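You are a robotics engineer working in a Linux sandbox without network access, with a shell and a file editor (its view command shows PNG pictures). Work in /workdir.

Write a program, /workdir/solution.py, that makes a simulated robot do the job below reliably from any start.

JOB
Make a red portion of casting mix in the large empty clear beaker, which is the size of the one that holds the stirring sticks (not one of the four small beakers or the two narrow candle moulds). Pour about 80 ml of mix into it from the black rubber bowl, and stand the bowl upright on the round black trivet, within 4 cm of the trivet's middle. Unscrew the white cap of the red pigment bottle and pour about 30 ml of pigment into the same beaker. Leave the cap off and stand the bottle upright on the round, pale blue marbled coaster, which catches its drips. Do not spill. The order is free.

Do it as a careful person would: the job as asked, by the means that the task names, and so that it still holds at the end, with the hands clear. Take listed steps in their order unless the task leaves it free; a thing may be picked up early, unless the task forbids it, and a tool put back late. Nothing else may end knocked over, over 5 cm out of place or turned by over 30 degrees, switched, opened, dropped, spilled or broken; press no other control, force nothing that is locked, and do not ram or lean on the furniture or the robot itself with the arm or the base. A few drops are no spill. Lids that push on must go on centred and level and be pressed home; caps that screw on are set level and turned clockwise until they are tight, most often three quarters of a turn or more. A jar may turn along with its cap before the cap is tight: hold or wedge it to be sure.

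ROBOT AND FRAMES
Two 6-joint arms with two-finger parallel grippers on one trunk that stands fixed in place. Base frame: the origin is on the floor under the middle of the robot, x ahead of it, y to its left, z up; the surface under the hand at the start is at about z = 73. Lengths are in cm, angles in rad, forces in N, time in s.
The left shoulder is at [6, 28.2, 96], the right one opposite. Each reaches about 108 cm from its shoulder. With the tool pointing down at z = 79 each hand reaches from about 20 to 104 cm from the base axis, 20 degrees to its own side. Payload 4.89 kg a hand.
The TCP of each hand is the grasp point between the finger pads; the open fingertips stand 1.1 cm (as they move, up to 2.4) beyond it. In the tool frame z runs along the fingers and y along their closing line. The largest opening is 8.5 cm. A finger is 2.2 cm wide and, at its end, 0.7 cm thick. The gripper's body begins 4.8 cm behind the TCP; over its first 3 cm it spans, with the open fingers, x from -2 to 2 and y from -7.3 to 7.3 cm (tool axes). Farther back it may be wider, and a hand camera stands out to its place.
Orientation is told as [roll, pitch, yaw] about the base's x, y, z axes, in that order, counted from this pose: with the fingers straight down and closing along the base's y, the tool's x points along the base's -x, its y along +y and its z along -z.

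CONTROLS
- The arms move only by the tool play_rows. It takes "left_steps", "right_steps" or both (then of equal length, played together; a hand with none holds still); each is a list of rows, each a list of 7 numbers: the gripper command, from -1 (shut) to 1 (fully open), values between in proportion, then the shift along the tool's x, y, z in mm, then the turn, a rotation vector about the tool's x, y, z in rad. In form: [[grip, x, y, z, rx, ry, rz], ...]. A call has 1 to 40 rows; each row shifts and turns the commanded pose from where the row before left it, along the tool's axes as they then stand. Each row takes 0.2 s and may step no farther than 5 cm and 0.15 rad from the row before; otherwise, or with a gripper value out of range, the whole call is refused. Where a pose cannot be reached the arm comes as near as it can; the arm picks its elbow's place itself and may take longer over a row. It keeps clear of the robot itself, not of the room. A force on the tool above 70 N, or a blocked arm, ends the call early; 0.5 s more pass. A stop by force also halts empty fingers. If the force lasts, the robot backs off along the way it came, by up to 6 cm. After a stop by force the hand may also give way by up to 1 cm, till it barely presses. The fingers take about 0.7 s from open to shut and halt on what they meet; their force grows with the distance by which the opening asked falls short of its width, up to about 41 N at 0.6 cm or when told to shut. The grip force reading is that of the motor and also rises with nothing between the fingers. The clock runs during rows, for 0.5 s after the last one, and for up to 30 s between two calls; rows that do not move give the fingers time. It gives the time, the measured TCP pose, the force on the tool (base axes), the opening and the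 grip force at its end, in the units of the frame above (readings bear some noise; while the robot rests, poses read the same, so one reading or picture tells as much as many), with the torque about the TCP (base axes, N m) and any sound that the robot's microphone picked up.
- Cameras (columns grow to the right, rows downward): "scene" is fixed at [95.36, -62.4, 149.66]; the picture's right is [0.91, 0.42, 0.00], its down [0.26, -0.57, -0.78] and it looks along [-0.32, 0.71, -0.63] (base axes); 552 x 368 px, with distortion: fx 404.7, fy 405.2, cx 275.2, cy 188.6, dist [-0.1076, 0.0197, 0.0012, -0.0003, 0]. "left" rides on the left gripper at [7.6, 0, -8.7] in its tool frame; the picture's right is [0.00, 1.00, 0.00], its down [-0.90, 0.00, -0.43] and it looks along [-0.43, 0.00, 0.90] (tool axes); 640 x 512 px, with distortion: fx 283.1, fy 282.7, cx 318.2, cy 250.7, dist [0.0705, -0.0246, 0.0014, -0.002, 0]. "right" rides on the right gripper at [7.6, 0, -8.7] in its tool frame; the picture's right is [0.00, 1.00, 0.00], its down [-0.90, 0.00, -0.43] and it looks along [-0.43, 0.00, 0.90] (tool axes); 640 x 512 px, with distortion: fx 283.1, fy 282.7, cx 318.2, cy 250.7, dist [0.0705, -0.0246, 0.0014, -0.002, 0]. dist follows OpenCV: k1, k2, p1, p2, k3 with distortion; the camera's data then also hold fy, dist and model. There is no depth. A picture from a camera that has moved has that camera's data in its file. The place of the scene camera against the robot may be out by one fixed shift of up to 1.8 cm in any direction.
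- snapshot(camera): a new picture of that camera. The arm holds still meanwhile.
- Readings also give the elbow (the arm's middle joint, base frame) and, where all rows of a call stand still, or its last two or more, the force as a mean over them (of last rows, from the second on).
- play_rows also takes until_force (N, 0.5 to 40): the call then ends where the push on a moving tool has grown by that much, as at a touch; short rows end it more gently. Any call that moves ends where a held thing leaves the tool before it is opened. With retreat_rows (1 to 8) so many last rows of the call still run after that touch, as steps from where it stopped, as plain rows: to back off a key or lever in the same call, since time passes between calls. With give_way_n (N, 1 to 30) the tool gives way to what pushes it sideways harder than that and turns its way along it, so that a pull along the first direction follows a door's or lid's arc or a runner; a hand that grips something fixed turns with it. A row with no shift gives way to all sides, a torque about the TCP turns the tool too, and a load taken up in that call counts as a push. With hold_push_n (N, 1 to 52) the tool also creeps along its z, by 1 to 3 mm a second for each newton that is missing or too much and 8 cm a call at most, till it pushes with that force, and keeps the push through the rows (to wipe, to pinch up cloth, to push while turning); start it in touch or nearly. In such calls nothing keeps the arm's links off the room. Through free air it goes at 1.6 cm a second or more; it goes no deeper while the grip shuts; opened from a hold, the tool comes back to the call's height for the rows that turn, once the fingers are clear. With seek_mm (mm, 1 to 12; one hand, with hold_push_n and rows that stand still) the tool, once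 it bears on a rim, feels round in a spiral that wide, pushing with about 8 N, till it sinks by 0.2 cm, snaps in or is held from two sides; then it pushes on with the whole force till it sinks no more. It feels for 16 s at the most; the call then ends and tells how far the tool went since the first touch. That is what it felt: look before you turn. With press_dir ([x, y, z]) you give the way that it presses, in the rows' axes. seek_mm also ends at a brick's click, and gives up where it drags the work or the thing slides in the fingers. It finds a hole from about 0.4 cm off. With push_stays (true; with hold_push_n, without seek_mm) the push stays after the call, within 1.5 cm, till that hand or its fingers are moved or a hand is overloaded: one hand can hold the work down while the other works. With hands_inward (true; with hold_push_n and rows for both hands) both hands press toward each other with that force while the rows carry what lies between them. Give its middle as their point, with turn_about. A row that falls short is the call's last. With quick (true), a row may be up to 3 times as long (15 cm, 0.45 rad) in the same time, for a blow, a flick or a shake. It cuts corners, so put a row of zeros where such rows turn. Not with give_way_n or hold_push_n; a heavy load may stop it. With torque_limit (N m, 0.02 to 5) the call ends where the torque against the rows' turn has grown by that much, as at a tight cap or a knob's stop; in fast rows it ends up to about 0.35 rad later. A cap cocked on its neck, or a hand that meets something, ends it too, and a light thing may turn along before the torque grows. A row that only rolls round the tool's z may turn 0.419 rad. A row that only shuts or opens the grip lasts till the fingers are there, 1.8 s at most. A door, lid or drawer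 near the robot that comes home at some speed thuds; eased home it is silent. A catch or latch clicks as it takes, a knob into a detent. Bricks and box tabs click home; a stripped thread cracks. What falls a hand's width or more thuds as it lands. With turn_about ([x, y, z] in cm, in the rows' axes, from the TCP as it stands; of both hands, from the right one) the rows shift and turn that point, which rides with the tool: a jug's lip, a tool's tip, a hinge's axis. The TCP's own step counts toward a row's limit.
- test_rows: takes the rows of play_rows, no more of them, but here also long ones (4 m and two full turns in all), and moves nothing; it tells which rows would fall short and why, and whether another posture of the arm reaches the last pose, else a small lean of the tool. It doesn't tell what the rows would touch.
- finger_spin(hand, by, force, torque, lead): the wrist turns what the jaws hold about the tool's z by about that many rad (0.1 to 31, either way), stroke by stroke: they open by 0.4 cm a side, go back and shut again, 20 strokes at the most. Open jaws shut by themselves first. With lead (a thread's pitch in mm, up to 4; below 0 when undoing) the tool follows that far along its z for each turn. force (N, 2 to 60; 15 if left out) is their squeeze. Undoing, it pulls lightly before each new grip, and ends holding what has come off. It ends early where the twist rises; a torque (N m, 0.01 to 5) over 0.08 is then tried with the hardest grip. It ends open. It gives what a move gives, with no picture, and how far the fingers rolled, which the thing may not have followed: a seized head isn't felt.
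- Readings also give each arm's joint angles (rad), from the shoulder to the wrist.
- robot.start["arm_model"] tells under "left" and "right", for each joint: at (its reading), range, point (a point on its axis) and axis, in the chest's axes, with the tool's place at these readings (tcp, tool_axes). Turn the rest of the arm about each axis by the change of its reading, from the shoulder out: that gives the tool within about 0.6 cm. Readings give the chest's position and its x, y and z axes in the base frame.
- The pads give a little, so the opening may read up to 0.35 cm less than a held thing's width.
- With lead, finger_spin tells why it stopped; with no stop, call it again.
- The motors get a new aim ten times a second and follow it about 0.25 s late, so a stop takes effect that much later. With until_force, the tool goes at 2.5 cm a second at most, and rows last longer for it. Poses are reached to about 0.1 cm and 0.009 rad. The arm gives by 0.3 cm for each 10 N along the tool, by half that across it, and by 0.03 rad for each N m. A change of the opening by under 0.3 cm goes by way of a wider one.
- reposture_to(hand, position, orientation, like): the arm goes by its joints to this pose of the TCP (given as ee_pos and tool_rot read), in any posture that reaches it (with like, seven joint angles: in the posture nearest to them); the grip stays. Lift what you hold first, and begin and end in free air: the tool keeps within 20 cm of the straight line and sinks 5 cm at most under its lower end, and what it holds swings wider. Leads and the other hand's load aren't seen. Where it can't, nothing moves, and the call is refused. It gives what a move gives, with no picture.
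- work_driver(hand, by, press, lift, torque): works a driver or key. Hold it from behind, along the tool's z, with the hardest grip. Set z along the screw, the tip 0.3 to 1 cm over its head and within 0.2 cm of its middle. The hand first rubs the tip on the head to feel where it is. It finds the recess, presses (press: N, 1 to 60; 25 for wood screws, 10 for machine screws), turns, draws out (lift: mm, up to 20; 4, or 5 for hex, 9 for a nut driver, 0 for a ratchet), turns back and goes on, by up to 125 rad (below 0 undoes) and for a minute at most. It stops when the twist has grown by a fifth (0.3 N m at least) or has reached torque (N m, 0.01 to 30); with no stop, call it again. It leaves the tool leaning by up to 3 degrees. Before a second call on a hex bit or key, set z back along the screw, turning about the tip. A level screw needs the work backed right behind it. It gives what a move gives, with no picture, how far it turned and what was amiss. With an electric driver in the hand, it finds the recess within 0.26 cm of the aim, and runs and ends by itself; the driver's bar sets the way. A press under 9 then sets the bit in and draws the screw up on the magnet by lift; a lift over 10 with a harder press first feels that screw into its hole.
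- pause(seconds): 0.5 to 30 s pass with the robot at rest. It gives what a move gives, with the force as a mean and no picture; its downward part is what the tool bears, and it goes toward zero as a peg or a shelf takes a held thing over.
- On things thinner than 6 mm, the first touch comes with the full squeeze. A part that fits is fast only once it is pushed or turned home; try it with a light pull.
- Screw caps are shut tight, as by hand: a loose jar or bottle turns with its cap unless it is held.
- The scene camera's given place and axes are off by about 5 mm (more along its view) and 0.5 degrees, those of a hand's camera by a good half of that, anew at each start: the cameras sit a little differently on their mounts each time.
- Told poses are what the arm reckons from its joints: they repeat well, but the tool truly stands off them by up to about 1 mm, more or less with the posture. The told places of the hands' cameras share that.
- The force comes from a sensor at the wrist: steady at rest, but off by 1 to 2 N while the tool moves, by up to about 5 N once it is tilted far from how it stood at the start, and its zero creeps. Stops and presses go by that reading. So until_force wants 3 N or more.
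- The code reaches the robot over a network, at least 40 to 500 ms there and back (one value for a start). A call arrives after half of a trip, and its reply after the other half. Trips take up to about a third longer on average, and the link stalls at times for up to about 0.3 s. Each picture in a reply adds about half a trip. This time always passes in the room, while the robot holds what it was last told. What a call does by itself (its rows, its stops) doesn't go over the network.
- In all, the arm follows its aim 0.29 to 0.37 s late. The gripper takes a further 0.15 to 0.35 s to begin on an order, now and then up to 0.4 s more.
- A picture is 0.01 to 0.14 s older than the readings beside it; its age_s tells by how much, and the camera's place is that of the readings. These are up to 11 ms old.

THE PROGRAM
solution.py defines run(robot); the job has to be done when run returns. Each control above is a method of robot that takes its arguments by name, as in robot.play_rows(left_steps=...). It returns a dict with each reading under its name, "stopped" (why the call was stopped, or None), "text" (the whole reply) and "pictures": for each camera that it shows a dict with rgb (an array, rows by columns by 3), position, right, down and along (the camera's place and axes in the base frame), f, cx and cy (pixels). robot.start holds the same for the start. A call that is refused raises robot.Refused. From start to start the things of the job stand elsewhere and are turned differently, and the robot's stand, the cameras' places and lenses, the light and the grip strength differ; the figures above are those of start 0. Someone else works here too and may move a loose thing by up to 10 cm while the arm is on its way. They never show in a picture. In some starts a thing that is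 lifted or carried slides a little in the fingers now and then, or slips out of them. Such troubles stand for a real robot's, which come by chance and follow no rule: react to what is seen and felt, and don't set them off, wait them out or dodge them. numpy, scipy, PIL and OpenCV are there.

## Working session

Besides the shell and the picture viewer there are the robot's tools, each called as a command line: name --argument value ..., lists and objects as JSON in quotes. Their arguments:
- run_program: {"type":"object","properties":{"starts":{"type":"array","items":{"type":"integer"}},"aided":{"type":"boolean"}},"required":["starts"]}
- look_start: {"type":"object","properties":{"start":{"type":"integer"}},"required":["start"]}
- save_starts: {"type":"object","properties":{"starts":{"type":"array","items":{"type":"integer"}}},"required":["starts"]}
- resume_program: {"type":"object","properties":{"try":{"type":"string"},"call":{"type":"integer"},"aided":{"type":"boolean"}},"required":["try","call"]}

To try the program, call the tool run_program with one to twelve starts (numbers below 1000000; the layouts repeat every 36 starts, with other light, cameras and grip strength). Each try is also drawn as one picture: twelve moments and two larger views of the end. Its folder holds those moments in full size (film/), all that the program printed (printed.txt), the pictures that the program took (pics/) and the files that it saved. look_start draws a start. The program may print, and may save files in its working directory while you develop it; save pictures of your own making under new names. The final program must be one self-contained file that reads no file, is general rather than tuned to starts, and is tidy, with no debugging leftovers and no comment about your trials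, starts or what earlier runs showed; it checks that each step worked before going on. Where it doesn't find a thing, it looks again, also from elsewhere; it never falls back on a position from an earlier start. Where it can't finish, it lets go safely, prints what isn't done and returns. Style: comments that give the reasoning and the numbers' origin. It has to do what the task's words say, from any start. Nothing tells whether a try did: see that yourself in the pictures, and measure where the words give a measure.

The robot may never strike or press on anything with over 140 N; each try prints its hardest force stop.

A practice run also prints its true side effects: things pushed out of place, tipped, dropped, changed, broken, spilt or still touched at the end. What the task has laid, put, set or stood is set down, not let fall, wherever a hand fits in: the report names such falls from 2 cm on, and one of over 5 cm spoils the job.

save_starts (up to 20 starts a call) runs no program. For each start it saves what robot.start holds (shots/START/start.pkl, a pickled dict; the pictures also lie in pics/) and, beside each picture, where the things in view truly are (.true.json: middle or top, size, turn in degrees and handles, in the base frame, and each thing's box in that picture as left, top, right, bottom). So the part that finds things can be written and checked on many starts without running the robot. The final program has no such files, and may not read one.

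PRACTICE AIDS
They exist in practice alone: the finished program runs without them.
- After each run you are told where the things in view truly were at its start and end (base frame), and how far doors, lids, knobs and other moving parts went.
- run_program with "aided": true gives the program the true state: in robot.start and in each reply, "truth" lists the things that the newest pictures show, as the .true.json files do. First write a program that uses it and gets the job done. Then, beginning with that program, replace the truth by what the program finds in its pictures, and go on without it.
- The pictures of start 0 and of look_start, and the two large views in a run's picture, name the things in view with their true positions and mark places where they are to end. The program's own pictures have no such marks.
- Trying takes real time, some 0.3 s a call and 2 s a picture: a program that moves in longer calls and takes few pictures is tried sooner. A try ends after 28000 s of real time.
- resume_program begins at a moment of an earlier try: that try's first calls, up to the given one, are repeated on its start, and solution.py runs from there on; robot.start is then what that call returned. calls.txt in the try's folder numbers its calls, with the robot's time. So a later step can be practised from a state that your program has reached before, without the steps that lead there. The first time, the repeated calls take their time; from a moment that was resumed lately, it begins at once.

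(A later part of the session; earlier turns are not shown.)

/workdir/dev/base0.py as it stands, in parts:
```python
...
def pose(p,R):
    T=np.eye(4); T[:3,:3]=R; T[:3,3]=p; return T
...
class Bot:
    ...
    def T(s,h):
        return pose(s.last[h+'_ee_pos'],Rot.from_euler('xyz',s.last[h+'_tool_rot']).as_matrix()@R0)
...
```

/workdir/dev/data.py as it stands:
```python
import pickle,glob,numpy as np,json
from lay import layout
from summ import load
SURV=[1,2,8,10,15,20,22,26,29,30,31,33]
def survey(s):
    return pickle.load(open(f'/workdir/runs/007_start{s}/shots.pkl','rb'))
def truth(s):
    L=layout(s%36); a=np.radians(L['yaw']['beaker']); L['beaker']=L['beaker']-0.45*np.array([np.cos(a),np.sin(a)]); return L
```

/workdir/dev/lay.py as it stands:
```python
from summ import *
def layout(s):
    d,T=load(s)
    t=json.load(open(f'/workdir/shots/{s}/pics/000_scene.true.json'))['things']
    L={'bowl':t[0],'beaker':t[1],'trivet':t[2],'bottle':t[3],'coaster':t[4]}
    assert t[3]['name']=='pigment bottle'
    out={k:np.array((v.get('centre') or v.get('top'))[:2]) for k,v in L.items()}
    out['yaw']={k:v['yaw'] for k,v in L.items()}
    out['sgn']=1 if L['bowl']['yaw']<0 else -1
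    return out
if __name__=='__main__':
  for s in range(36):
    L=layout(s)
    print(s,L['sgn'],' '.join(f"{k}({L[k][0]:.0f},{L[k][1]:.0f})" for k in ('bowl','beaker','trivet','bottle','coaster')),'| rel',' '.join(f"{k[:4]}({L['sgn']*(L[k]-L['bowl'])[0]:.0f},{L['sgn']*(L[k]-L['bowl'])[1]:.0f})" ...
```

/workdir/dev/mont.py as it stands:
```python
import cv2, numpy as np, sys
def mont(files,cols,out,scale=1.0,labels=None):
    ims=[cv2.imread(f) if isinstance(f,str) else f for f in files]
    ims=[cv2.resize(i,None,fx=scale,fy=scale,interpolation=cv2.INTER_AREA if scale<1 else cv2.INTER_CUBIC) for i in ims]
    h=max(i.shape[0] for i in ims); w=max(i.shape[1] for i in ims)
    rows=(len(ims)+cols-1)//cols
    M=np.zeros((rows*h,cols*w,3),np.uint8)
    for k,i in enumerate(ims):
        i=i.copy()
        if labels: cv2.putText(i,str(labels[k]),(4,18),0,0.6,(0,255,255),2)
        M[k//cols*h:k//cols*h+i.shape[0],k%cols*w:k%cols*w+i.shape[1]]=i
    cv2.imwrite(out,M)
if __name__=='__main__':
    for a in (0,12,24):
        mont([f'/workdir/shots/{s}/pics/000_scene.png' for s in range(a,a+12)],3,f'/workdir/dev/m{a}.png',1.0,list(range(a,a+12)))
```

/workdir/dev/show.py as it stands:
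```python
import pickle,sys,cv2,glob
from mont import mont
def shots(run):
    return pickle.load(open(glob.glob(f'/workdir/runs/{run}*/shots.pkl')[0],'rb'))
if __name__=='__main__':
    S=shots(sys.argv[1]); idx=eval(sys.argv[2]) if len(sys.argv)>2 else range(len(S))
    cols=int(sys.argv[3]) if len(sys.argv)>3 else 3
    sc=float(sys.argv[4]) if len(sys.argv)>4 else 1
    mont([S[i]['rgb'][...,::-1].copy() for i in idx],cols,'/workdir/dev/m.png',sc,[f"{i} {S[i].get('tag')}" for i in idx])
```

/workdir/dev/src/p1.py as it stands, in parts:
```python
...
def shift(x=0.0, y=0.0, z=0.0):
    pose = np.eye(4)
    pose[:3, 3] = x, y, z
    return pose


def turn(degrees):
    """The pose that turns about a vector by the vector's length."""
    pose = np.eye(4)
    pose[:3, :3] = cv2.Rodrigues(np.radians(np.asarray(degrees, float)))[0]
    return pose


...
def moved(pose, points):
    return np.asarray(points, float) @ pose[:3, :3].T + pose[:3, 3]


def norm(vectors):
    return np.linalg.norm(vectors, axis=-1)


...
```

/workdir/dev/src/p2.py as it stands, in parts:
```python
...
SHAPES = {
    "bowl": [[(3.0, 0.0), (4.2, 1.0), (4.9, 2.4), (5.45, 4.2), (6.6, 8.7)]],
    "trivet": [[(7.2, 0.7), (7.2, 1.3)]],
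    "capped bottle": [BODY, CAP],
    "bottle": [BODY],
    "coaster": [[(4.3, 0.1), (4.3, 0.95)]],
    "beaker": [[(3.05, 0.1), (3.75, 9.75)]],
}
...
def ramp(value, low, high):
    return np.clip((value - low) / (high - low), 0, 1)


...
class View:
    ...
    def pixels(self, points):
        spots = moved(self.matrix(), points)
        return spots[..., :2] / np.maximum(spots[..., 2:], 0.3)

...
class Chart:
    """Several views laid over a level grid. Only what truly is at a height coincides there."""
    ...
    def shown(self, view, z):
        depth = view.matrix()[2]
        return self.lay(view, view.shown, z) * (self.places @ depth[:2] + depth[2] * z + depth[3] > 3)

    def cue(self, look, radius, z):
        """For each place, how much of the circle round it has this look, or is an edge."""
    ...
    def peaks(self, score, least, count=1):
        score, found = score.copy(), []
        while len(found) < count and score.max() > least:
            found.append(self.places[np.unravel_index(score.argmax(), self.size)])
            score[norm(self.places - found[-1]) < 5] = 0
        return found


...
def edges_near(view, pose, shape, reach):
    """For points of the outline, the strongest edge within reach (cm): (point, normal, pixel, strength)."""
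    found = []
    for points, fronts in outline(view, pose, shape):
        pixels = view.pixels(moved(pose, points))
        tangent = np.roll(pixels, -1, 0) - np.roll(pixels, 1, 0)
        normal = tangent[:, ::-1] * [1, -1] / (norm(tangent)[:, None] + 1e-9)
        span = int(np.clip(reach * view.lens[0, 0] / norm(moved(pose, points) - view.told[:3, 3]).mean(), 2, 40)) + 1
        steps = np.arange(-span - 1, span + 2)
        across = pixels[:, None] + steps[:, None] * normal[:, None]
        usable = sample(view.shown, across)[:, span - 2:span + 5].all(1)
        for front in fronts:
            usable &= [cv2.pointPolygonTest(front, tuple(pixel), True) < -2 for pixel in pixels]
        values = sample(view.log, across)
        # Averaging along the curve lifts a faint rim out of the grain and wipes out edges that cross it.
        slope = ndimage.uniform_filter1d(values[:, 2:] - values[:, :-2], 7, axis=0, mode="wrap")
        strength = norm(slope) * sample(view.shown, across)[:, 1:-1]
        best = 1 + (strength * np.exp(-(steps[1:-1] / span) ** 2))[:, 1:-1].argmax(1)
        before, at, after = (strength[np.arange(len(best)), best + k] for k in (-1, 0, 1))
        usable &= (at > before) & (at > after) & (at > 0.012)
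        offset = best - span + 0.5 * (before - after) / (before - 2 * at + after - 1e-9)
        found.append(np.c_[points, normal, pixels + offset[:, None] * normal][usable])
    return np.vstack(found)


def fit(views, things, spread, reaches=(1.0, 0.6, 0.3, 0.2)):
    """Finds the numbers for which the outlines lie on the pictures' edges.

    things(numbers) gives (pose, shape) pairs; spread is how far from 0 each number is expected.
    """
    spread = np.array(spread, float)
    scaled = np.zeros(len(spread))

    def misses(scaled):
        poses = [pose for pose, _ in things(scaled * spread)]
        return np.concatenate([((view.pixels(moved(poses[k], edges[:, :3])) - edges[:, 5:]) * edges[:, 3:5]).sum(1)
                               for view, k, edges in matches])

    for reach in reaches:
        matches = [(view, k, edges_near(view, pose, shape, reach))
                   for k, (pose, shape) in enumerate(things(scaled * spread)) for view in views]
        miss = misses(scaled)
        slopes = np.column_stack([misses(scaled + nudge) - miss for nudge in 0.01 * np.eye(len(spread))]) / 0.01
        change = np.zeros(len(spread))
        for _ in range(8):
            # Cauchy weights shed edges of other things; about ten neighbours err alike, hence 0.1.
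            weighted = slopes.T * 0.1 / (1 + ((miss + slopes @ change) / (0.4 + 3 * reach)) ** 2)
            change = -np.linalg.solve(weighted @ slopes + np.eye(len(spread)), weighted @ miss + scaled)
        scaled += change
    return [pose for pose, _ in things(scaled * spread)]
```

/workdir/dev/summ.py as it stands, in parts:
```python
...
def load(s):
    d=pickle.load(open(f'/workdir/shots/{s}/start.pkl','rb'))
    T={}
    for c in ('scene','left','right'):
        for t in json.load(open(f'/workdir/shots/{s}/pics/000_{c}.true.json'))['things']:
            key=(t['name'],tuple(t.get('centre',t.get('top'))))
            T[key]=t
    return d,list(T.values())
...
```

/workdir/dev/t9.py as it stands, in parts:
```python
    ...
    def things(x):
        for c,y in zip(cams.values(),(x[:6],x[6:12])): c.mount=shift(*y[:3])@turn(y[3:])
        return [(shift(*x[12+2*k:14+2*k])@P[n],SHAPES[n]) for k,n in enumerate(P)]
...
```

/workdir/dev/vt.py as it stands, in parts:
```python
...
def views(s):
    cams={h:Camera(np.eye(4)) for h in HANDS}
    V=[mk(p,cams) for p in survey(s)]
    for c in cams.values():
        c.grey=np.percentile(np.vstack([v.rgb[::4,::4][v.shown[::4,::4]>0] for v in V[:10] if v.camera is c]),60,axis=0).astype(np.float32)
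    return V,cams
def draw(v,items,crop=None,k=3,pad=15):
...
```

```bash
cd /workdir/dev; cat > t10.py <<'E'
from vt import *
import pickle; cal=pickle.load(open('cal.pkl','rb'))
LOOKS={'trivet':[('edge',7.2,1.1),('dark',6.4,1.3),('dark',3,1.3),('pale',9,0.5)],
'bowl':[('edge',6.6,8.7),('dark',6.1,8.7),('pale',2,4.5),('dark',3,0),('pale',8,8.7)],
'coaster':[('edge',4.3,.6),('edge',4.3,1),('edge',4.3,.1),('marbled',3.2,1),('marbled',1.5,1),('pale',6,0.5),('marbled',5.8,0.5),('pale',2.5,1)],
'beaker':[('edge',3.72,9.75),('edge',3.05,.1),('edge',3.4,5),('pale',2,5),('marbled',2,5)]}
for n,cs in LOOKS.items():
  if n=='trivet': continue
  for s in SURV:
    V,cams=views(s); V=V[:10]; T=truth(s)
    for h in cams: cams[h].mount=cal[s][0][h]
    ch=Chart(V,(15,-65),(120,65)); foot=TABLE+(2.9 if n=='bowl' else 0)
    C=np.array([np.maximum(ch.cue(k,r,foot+h),0) for k,r,h in cs])
    sc={'bowl':lambda:C[0]*C[1]*C[2]*C[3],'coaster':lambda:C[0]*C[3]*C[4]*C[5]*(1-C[6]),'beaker':lambda:(C[0]+C[1])/2*C[3]**2*(1-C[4])}[n]()
    txt=f'{n} {s:2d}'
    for p in ch.peaks(sc,0,2):
        i=tuple(((p-ch.low)/ch.step).round().astype(int)); txt+=f" | e{norm(p-T[n]):.1f} rel{(T['sgn']*(p-T['bowl'])).round()} {sc[i]:.2f} "+str((C[:,i[0],i[1]]*100).astype(int))
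    print(txt)
E
python3 t10.py
```

```text
bowl  1 | e0.1 rel[0. 0.] 0.28 [67 74 86 64 69] | e75.8 rel[-71.  27.] 0.01 [23 63 15 52 79]
bowl  2 | e0.2 rel[ 0. -0.] 0.23 [62 73 79 63 61] | e36.9 rel[-35. -12.] 0.02 [20 24 38 91 86]
bowl  8 | e0.3 rel[-0. -0.] 0.28 [65 80 89 59 71] | e36.6 rel[-29. -22.] 0.01 [13 25 61 68 81]
bowl 10 | e0.1 rel[0. 0.] 0.26 [64 77 89 59 65] | e50.2 rel[-42. -28.] 0.02 [21 26 37 81 89]
bowl 15 | e0.1 rel[0. 0.] 0.27 [65 76 93 57 61] | e15.7 rel[  7. -14.] 0.01 [15 40 79 20 73]
bowl 20 | e0.1 rel[0. 0.] 0.28 [66 77 93 57 61] | e35.8 rel[-31. -17.] 0.01 [14 21 69 49 81]
bowl 22 | e0.1 rel[0. 0.] 0.28 [66 73 89 64 64] | e37.9 rel[-34. -17.] 0.01 [17 31 28 90 81]
bowl 26 | e0.2 rel[ 0. -0.] 0.25 [61 78 90 57 64] | e51.0 rel[-37. -35.] 0.02 [18 31 42 80 83]
bowl 29 | e0.3 rel[0. 0.] 0.30 [68 78 80 69 58] | e12.7 rel[10. -8.] 0.02 [14 43 54 44 54]
bowl 30 | e0.1 rel[0. 0.] 0.30 [70 73 85 67 70] | e40.8 rel[-31. -27.] 0.01 [10 37 62 48 74]
bowl 31 | e0.1 rel[0. 0.] 0.23 [61 74 78 63 53] | e32.8 rel[-29. -14.] 0.02 [12 31 57 84 91]
bowl 33 | e0.3 rel[ 0. -0.] 0.23 [64 73 78 62 62] | e50.7 rel[-37. -35.] 0.04 [26 36 49 76 79]
coaster  1 | e0.4 rel[10. 24.] 0.37 [47 46 36 85 97 94  1 98] | e78.0 rel[ -4. -53.] 0.03 [10  5 10 63 65 93 27 93]
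coaster  2 | e0.4 rel[21. 20.] 0.40 [50 57 40 85 95 98  1 98] | e81.3 rel[ -5. -57.] 0.06 [13  9 12 80 90 87 30 82]
coaster  8 | e0.4 rel[15. 28.] 0.37 [50 44 41 82 92 97  1 97] | e87.5 rel[ -5. -57.] 0.08 [17 12 17 77 90 93 25 90]
coaster 10 | e0.3 rel[15.  0.] 0.17 [41 43 35 65 78 82  1 80] | e61.0 rel[ -8. -57.] 0.06 [20 12 14 61 81 92 37 90]
coaster 15 | e0.4 rel[24. 26.] 0.30 [42 44 36 82 91 95  0 94] | e71.1 rel[-28.  74.] 0.04 [17 12 10 46 52 93  1 80]
coaster 20 | e0.3 rel[28. 25.] 0.32 [44 45 34 81 94 95  0 95] | e75.2 rel[-28.  75.] 0.03 [17 12 11 39 48 93  3 78]
coaster 22 | e0.5 rel[24. 15.] 0.39 [51 50 33 86 94 98  5 98] | e72.6 rel[ -4. -53.] 0.04 [19 17 14 49 60 91 18 94]
coaster 26 | e0.5 rel[-9. 17.] 0.39 [52 56 43 83 94 95  0 98] | e74.9 rel[ -5. -57.] 0.05 [12  6 11 77 83 91 27 89]
coaster 29 | e0.7 rel[25. 22.] 0.33 [42 39 35 88 90 95  0 95] | e85.6 rel[ -4. -59.] 0.07 [14 13 11 84 87 93 28 89]
coaster 30 | e0.5 rel[ 0. 32.] 0.19 [38 41 29 75 82 86  5 96] | e88.1 rel[ -5. -57.] 0.11 [21 12 22 82 86 93 24 91]
coaster 31 | e0.4 rel[28. 14.] 0.40 [51 50 40 84 94 98  1 98] | e78.8 rel[ -5. -58.] 0.07 [15 14 12 79 90 88 28 82]
coaster 33 | e0.5 rel[23.  6.] 0.45 [55 60 48 84 97 98  0 98] | e71.7 rel[ -6. -60.] 0.10 [22 16 17 79 90 92 34 92]
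beaker  1 | e0.8 rel[-36.  15.] 0.39 [45 35 15 98  0] | e60.2 rel[-11.  71.] 0.29 [15 53  0 92  0]
beaker  2 | e66.8 rel[ -0. -47.] 0.26 [20 36  1 96  2] | e1.0 rel[-38.   7.] 0.23 [26 24  3 95  1]
beaker  8 | e0.5 rel[-23.  11.] 0.39 [44 35 10 98  0] | e58.4 rel[-12. -45.] 0.24 [28 31  0 97 14]
beaker 10 | e1.1 rel[-23.  28.] 0.35 [32 41 13 97  0] | e75.2 rel[-12. -45.] 0.22 [26 32  0 97 19]
beaker 15 | e0.8 rel[-33.  23.] 0.30 [30 31 11 98  0] | e52.7 rel[-12.  70.] 0.24 [13 44  0 90  0]
beaker 20 | e1.0 rel[-35.  17.] 0.36 [41 33  6 98  0] | e57.6 rel[-13.  71.] 0.21 [ 8 43  0 90  0]
beaker 22 | e0.9 rel[-38.   2.] 0.26 [27 30 15 94  0] | e53.9 rel[-12. -45.] 0.20 [16 32  0 94 10]
beaker 26 | e56.3 rel[-12. -45.] 0.23 [31 30  0 96 19] | e0.9 rel[-42.   2.] 0.22 [25 23 11 94  0]
beaker 29 | e0.9 rel[-38.  -6.] 0.34 [43 27  9 98  0] | e55.0 rel[ -0. -47.] 0.22 [24 25  0 96  8]
beaker 30 | e0.7 rel[-24.  -7.] 0.37 [42 34 11 98  0] | e40.1 rel[-12. -45.] 0.26 [17 40  8 97  5]
beaker 31 | e0.8 rel[-36.  18.] 0.30 [37 28 12 95  0] | e75.1 rel[ -0. -47.] 0.25 [23 31  1 95  2]
beaker 33 | e1.1 rel[-38.  24.] 0.29 [35 31 15 92  0] | e80.7 rel[ -1. -46.] 0.25 [23 30  0 98  2]
```

```bash
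cd /workdir/dev; cat > t11.py <<'E'
from vt import *
import pickle; cal=pickle.load(open('cal.pkl','rb'))
ims=[]
for s in SURV:
    V,cams=views(s); T=truth(s); L=layout(s)
    for h in cams: cams[h].mount=cal[s][0][h]
    P=shift(*L['beaker'],TABLE); sh=SHAPES['beaker']
    R=fit(V[:10],lambda x:[(shift(*x)@P,sh)],[1,1])[0]
    R2=fit(V[10:],lambda x:[(shift(*x)@P,sh)],[1,1])[0]
    R3=fit(V,lambda x:[(shift(*x[:2])@R@np.diag([1+x[2],1+x[2],1+x[3],1]),sh)],[1,1,.1,.1],(.4,.3,.2))[0]
    a=L['yaw']['beaker']; print(s,a,moved(turn(-a*Z),R[:3,3]-P[:3,3]).round(2),moved(turn(-a*Z),R2[:3,3]-P[:3,3]).round(2),np.diag(R3).round(3))
    if len(ims)<18:
        best=min(V[:10],key=lambda v:norm(v.pixels(R[:3,3])-[320,140]))
        ims+=[draw(v,[(R,sh)],260) for v in (best,V[10],V[11])]
mont(ims,6,'m.png')
E
python3 t11.py
```

```text
1 -106.0 [ 0.21 -0.05  0.  ] [ 0.32 -0.03  0.  ] [1.011 1.011 0.983 1.   ]
2 -58.0 [ 0.4 -0.1  0. ] [ 0.55 -0.05  0.  ] [1.006 1.006 0.985 1.   ]
8 -58.0 [ 0.31 -0.18  0.  ] [ 0.36 -0.12  0.  ] [1.008 1.008 0.997 1.   ]
10 -39.0 [ 0.38 -0.09  0.  ] [0.49 0.03 0.  ] [1.007 1.007 1.    1.   ]
15 -109.0 [0.46 0.17 0.  ] [0.45 0.29 0.  ] [1.011 1.011 0.997 1.   ]
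20 35.0 [ 0.42 -0.14  0.  ] [ 0.52 -0.22  0.  ] [1.015 1.015 1.002 1.   ]
22 -138.0 [0.4  0.09 0.  ] [ 0.48 -0.01  0.  ] [1.    1.    0.995 1.   ]
26 -171.0 [0.4  0.19 0.  ] [0.48 0.25 0.  ] [1.001 1.001 1.001 1.   ]
29 -76.0 [ 0.39 -0.07  0.  ] [ 0.4  -0.14  0.  ] [1.018 1.018 0.993 1.   ]
30 -68.0 [ 0.41 -0.05  0.  ] [0.3  0.04 0.  ] [1.    1.    1.002 1.   ]
31 -133.0 [ 0.44 -0.07  0.  ] [ 0.36 -0.09  0.  ] [1.005 1.005 1.001 1.   ]
33 -58.0 [0.57 0.08 0.  ] [0.44 0.13 0.  ] [1.008 1.008 1.    1.   ]
```

View /workdir/dev/m.png

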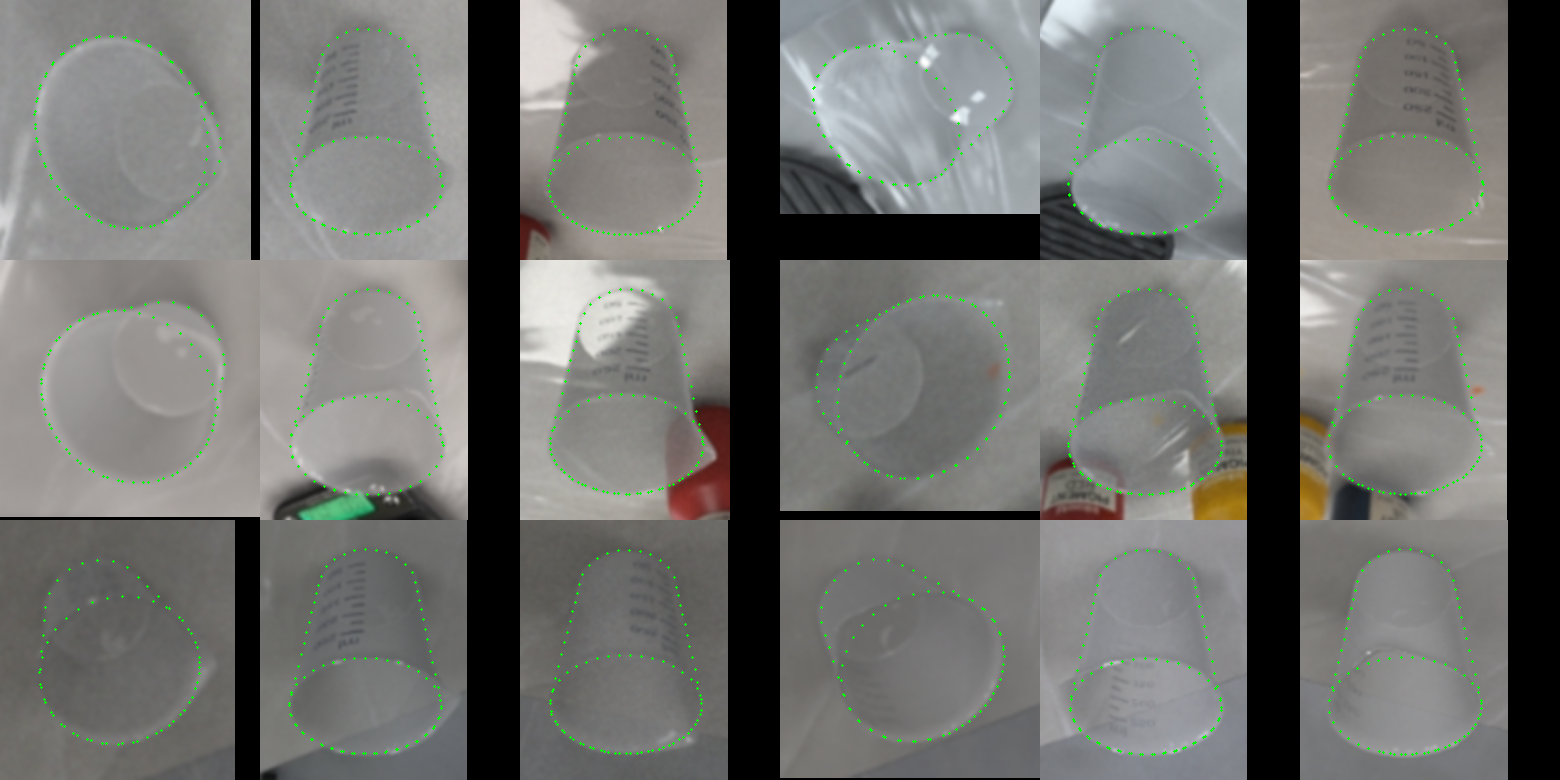

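```bash
cd /workdir/dev; sed -i "s/L\['beaker'\]-0.45/L['beaker']+0.43/" data.py
python3 - <<'E'
s=open('src/p2.py').read()
s=s.replace('''        usable &= (at > before) & (at > after) & (at > 0.012)
        offset = best - span + 0.5 * (before - after) / (before - 2 * at + after - 1e-9)
''','''        offset = best - span + 0.5 * (before - after) / (before - 2 * at + after - 1e-9)
        offset[(at <= before) | (at <= after) | (at < 0.012)] = 1000   # no edge: too far off to count
''')
s=s.replace('''def fit(views''','''def misses(view, pose, edges):
    return ((view.pixels(moved(pose, edges[:, :3])) - edges[:, 5:]) * edges[:, 3:5]).sum(1)


def support(views, pose, shape):
    """The share of the outline along which the strongest edge nearby is the outline's own."""
    hits = np.concatenate([abs(misses(view, pose, edges_near(view, pose, shape, 0.8)))
                           < 0.4 + 0.1 * view.lens[0, 0] / norm(pose[:3, 3] - view.told[:3, 3]) for view in views])
    return hits.sum() / (len(hits) + 20)


def fit(views''')
s=s.replace('''    def misses(scaled):
        poses = [pose for pose, _ in things(scaled * spread)]
        return np.concatenate([((view.pixels(moved(poses[k], edges[:, :3])) - edges[:, 5:]) * edges[:, 3:5]).sum(1)
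                               for view, k, edges in matches])
''','''    def all_misses(scaled):
        poses = [pose for pose, _ in things(scaled * spread)]
        return np.concatenate([misses(view, poses[k], edges) for view, k, edges in matches])
''').replace("miss = misses(scaled)","miss = all_misses(scaled)").replace("[misses(scaled + nudge)","[all_misses(scaled + nudge)")
s=s.replace("[(3.05, 0.1), (3.75, 9.75)]","[(3.08, 0.1), (3.78, 9.73)]")
open('src/p2.py','w').write(s)
E
cat > t12.py <<'E'
from vt import *
import pickle; cal=pickle.load(open('cal.pkl','rb'))
LOOKS={'coaster':[('edge',4.3,.8),('marbled',3.2,1),('marbled',1.5,1),('pale',6,0.5)],
'beaker':[('edge',3.72,9.75),('edge',3.05,.1),('pale',2,5),('pale',2,5)]}
for n,cs in LOOKS.items():
  for s in SURV:
    V,cams=views(s); V=V[:10]; T=truth(s); t=time.time()
    for h in cams: cams[h].mount=cal[s][0][h]
    ch=Chart(V,(15,-65),(120,65)); foot=TABLE
    sc=np.prod([np.maximum(ch.cue(k,r,foot+h),0) for k,r,h in cs],0); out=[]
    for p in ch.peaks(sc,0,6):
        i=tuple(((p-ch.low)/ch.step).round().astype(int))
        R=fit(V,lambda x:[(shift(*(p+x),foot),SHAPES[n])],[.5,.5],(.4,.25))[0]
        out.append((support(V,R,SHAPES[n]),sc[i],norm(R[:2,3]-T[n]),(T['sgn']*(p-T['bowl'])).round()))
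    print(n,s,' | '.join(f'{a:.2f} {b:.3f} e{c:.1f} {d}' for a,b,c,d in sorted(out,key=lambda o:-o[0])[:3]),round(time.time()-t,1), [round(support(V,P,SHAPES[k]),2).item() for k,P in cal[s][1].items()] if n=='coaster' else '')
E
python3 t12.py
```

```text
coaster 1 0.63 0.399 e0.3 [10. 24.] | 0.31 0.022 e71.4 [ -1. -47.] | 0.29 0.023 e67.1 [ 11. -44.] 0.9 [0.8, 0.64, 0.69, 0.64]
coaster 2 0.70 0.456 e0.1 [21. 20.] | 0.33 0.084 e81.3 [ -5. -57.] | 0.24 0.026 e76.4 [ -5. -52.] 0.8 [0.85, 0.6, 0.64, 0.7]
coaster 8 0.70 0.387 e0.0 [15. 28.] | 0.19 0.026 e89.2 [ -0. -60.] | 0.18 0.121 e87.8 [ -5. -57.] 0.9 [0.81, 0.62, 0.62, 0.72]
coaster 10 0.63 0.197 e0.1 [15.  0.] | 0.38 0.077 e60.6 [ -8. -56.] | 0.25 0.021 e56.9 [18. 57.] 0.9 [0.71, 0.64, 0.6, 0.64]
coaster 15 0.75 0.322 e0.2 [24. 26.] | 0.35 0.010 e5.0 [29. 28.] | 0.32 0.014 e85.6 [ -5. -54.] 1.0 [0.74, 0.62, 0.61, 0.77]
coaster 20 0.81 0.337 e0.1 [28. 25.] | 0.28 0.012 e85.7 [ -5. -54.] | 0.25 0.011 e78.6 [-13. -43.] 0.9 [0.75, 0.66, 0.69, 0.81]
coaster 22 0.67 0.435 e0.1 [24. 15.] | 0.28 0.027 e44.5 [19. 59.] | 0.21 0.016 e60.0 [ 3. 71.] 0.9 [0.86, 0.62, 0.67, 0.68]
coaster 26 0.73 0.417 e0.2 [-9. 17.] | 0.26 0.027 e47.3 [18. 56.] | 0.25 0.029 e77.5 [ -1. -59.] 0.9 [0.78, 0.64, 0.55, 0.71]
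coaster 29 0.75 0.342 e0.1 [25. 21.] | 0.28 0.104 e85.4 [ -4. -59.] | 0.21 0.041 e81.4 [ -0. -56.] 0.9 [0.75, 0.6, 0.62, 0.75]
coaster 30 0.64 0.221 e0.2 [ 0. 32.] | 0.37 0.022 e40.4 [27. 61.] | 0.21 0.021 e68.1 [ -3. -37.] 1.0 [0.83, 0.48, 0.59, 0.66]
coaster 31 0.68 0.423 e0.1 [28. 14.] | 0.32 0.014 e39.5 [19. 53.] | 0.26 0.024 e73.7 [ -4. -53.] 0.8 [0.77, 0.57, 0.58, 0.69]
coaster 33 0.77 0.493 e0.3 [23.  6.] | 0.35 0.018 e71.5 [ -1. -62.] | 0.26 0.077 e65.7 [ -5. -54.] 0.9 [0.87, 0.53, 0.66, 0.77]
beaker 1 0.51 0.156 e0.2 [-36.  15.] | 0.30 0.076 e65.3 [-12. -45.] | 0.30 0.029 e72.3 [  0. -47.] 1.3 
beaker 2 0.55 0.060 e0.2 [-38.   7.] | 0.28 0.027 e69.3 [ 4. 62.] | 0.24 0.028 e77.4 [10. 68.] 1.1 
beaker 8 0.56 0.154 e0.2 [-23.  11.] | 0.30 0.086 e57.6 [-12. -45.] | 0.23 0.033 e52.3 [-18.  63.] 1.1 
beaker 10 0.45 0.028 e34.9 [-17.  63.] | 0.43 0.127 e0.1 [-23.  28.] | 0.29 0.079 e74.7 [-12. -45.] 1.2 
beaker 15 0.58 0.095 e0.2 [-33.  23.] | 0.37 0.036 e58.2 [-4. 73.] | 0.32 0.035 e77.0 [ -0. -46.] 1.2 
beaker 20 0.57 0.133 e0.2 [-35.  17.] | 0.34 0.036 e72.8 [  0. -46.] | 0.21 0.031 e56.6 [-27.  73.] 1.2 
beaker 22 0.53 0.076 e0.1 [-38.   2.] | 0.41 0.033 e65.8 [-17.  64.] | 0.33 0.048 e53.5 [-12. -45.] 1.2 
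beaker 26 0.58 0.053 e0.2 [-42.   2.] | 0.41 0.032 e65.7 [-17.  63.] | 0.25 0.055 e64.9 [ -1. -47.] 1.1 
beaker 29 0.61 0.114 e0.1 [-38.  -6.] | 0.48 0.026 e76.1 [-5. 63.] | 0.23 0.027 e70.4 [27. 22.] 1.4 
beaker 30 0.51 0.142 e0.1 [-24.  -7.] | 0.28 0.049 e67.2 [-12.  59.] | 0.26 0.077 e39.4 [-12. -45.] 1.2 
beaker 31 0.54 0.098 e0.1 [-36.  18.] | 0.34 0.068 e74.7 [ -0. -47.] | 0.30 0.024 e59.4 [ 3. 62.] 1.2 
beaker 33 0.60 0.095 e0.1 [-38.  24.] | 0.30 0.029 e103.6 [  8. -68.] | 0.27 0.070 e79.8 [ -1. -46.] 1.1 
```

```bash
cd /workdir/dev; cat > t13.py <<'E'
from vt import *
import pickle; cal=pickle.load(open('cal.pkl','rb'))
items={'jug':((6.6,-17.7),np.arange(3.6,6,.2),np.r_[0.1,.4,np.arange(11,15,.3)]),'pail':((23,52),np.arange(8,12,.25),np.r_[.1,np.arange(15,23,.5)]),
'small':((-12.2,50.4),np.arange(2,3.4,.1),np.r_[.1,np.arange(6.8,8,.2)]),'mould':((-.7,-46.4),np.arange(2.2,4,.1),np.r_[.1,np.arange(8,12,.3)]),'sticks':((-7.7,-33.9),np.arange(2.9,4,.1),[.1,9.5,9.75])}
for s in (22,31,15):
    V,cams=views(s); V=V[:10]; T=truth(s)
    for h in cams: cams[h].mount=cal[s][0][h]
    for n,(rel,rs,hs) in items.items():
        c=T['bowl']+T['sgn']*np.array(rel); m=rs[-1]+(7 if n=='pail' else 3); ch=Chart(V,c-m,c+m); out=[]
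        for h in hs:
            best=max(((lambda sc:(sc.max(),r,ch.peaks(sc,-1)[0]))(ch.cue('edge',r,TABLE+h)) for r in rs),key=lambda o:o[0])
            out.append((round(best[0],2),round(best[1],2),round(h,1),(T['sgn']*(best[2]-T['bowl'])).round(1)))
        print(s,n,' | '.join(' '.join(map(str,o)) for o in [out[0]]+sorted(out[1:],key=lambda o:-o[0])[:3]))
E
python3 t13.py
cat > t14.py <<'E'
from vt import *
import pickle; cal=pickle.load(open('cal.pkl','rb'))
ims=[]
for s in (22,31,15,1):
    V,cams=views(s); V=V[:10]; T=truth(s)
    for h in cams: cams[h].mount=cal[s][0][h]
    ch=Chart(V,(15,-70),(120,70),.5); H=np.zeros(ch.size)
    for v in V:
        f=v.rgb/v.camera.grey; top=f.max(2); v.solid=np.maximum(ramp(top,.55,.4),ramp((top-f.min(2))/(top+.1),.15,.25)).astype(np.float32)
        v.solid=cv2.morphologyEx(v.solid,cv2.MORPH_CLOSE,np.ones((25,25)))
    for z in range(0,21):
        sh=[ch.shown(v,TABLE+z) for v in V]; n=np.sum(sh,0); o=sum(ch.lay(v,v.solid,TABLE+z)*k for v,k in zip(V,sh))
        H[(o>0.8*n+.45)]=z+1
    ims.append(cv2.resize(cv2.applyColorMap((H*12).astype(np.uint8),cv2.COLORMAP_TURBO),None,fx=2,fy=2,interpolation=0))
    ch=Chart(V,(15,-70),(120,70),.25); A=np.array([np.where(ch.shown(v,TABLE)[...,None]>0,ch.lay(v,v.rgb/v.camera.grey*150,TABLE),np.nan) for v in V])
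    ims.append(np.nan_to_num(np.nanmedian(A,0)).clip(0,255).astype(np.uint8)[...,::-1].copy())
mont(ims[::2]+ims[1::2],4,'m.png',.75)
E
python3 t14.py 2>/dev/null
```

```text
22 jug 0.28 5.8 0.1 [  5.5 -16.2] | 0.48 4.6 13.7 [  6.  -16.2] | 0.47 4.6 14.0 [  5.8 -16.2] | 0.43 4.6 13.4 [  6.3 -16.2]
22 pail 0.36 10.5 0.1 [22.8 56.5] | 0.25 9.25 15.0 [23.2 55.5] | 0.25 9.0 15.5 [23.  55.5] | 0.25 9.25 16.0 [21. 55.]
22 small 0.32 2.3 0.1 [-12.2  49.8] | 0.42 2.8 6.8 [-12.   50.1] | 0.39 2.8 7.0 [-12.2  49.8] | 0.37 2.8 7.2 [-12.2  49.8]
22 mould 0.3 2.7 0.1 [ -0.4 -46.6] | 0.49 2.9 9.8 [ -0.6 -46.3] | 0.49 2.5 10.1 [ -0.6 -46.3] | 0.49 2.6 10.4 [ -0.9 -46.1]
22 sticks 0.31 2.9 0.1 [-14.1 -28.6] | 0.21 3.0 9.8 [ -1.1 -35.8] | 0.19 3.2 9.5 [ -3.4 -28.6]
31 jug 0.3 5.8 0.1 [  5.8 -16.8] | 0.54 4.6 14.0 [  6.  -16.2] | 0.5 4.6 14.3 [  6.  -16.2] | 0.49 4.6 13.7 [  6.  -16.2]
31 pail 0.39 9.0 0.1 [21.8 55.8] | 0.27 10.5 18.0 [23.5 55.8] | 0.26 11.5 15.5 [24.5 57. ] | 0.26 10.5 18.5 [22.5 55.5]
31 small 0.28 2.3 0.1 [-12.2  50.4] | 0.41 2.7 7.0 [-12.2  50.1] | 0.41 2.7 7.2 [-12.2  49.8] | 0.39 2.7 6.8 [-12.   50.1]
31 mould 0.38 2.8 0.1 [ -0.4 -46.8] | 0.44 2.4 9.2 [  0.1 -47.1] | 0.44 2.4 9.8 [ -0.4 -46.6] | 0.44 2.7 10.1 [ -0.6 -46.1]
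31 sticks 0.25 3.9 0.1 [-13.8 -27.6] | 0.22 2.9 9.5 [-13.4 -36.8] | 0.22 3.7 9.8 [ -1.4 -30. ]
15 jug 0.36 5.6 0.1 [  6.4 -16.4] | 0.44 4.6 14.0 [  5.9 -16.1] | 0.42 4.6 14.3 [  5.9 -16.1] | 0.41 4.4 13.7 [  5.9 -16.4]
15 pail 0.44 10.0 0.1 [23.2 57. ] | 0.34 11.5 16.5 [23.  57.5] | 0.34 11.25 17.0 [22.8 57. ] | 0.33 11.5 16.0 [23.  57.8]
15 small 0.31 2.3 0.1 [-12.4  50.2] | 0.38 2.8 7.4 [-12.4  49.9] | 0.36 2.9 7.0 [-12.4  50.2] | 0.36 2.9 7.2 [-12.4  50.2]
15 mould 0.37 3.1 0.1 [ -0.5 -46.5] | 0.37 2.9 8.6 [ -1.8 -47.7] | 0.37 2.8 8.9 [ -1.5 -47.7] | 0.37 2.7 10.4 [ -0.8 -46.5]
15 sticks 0.32 3.0 0.1 [-14.  -28.5] | 0.17 3.2 9.5 [ -7. -40.] | 0.17 2.9 9.8 [ -7.5 -27.2]
```

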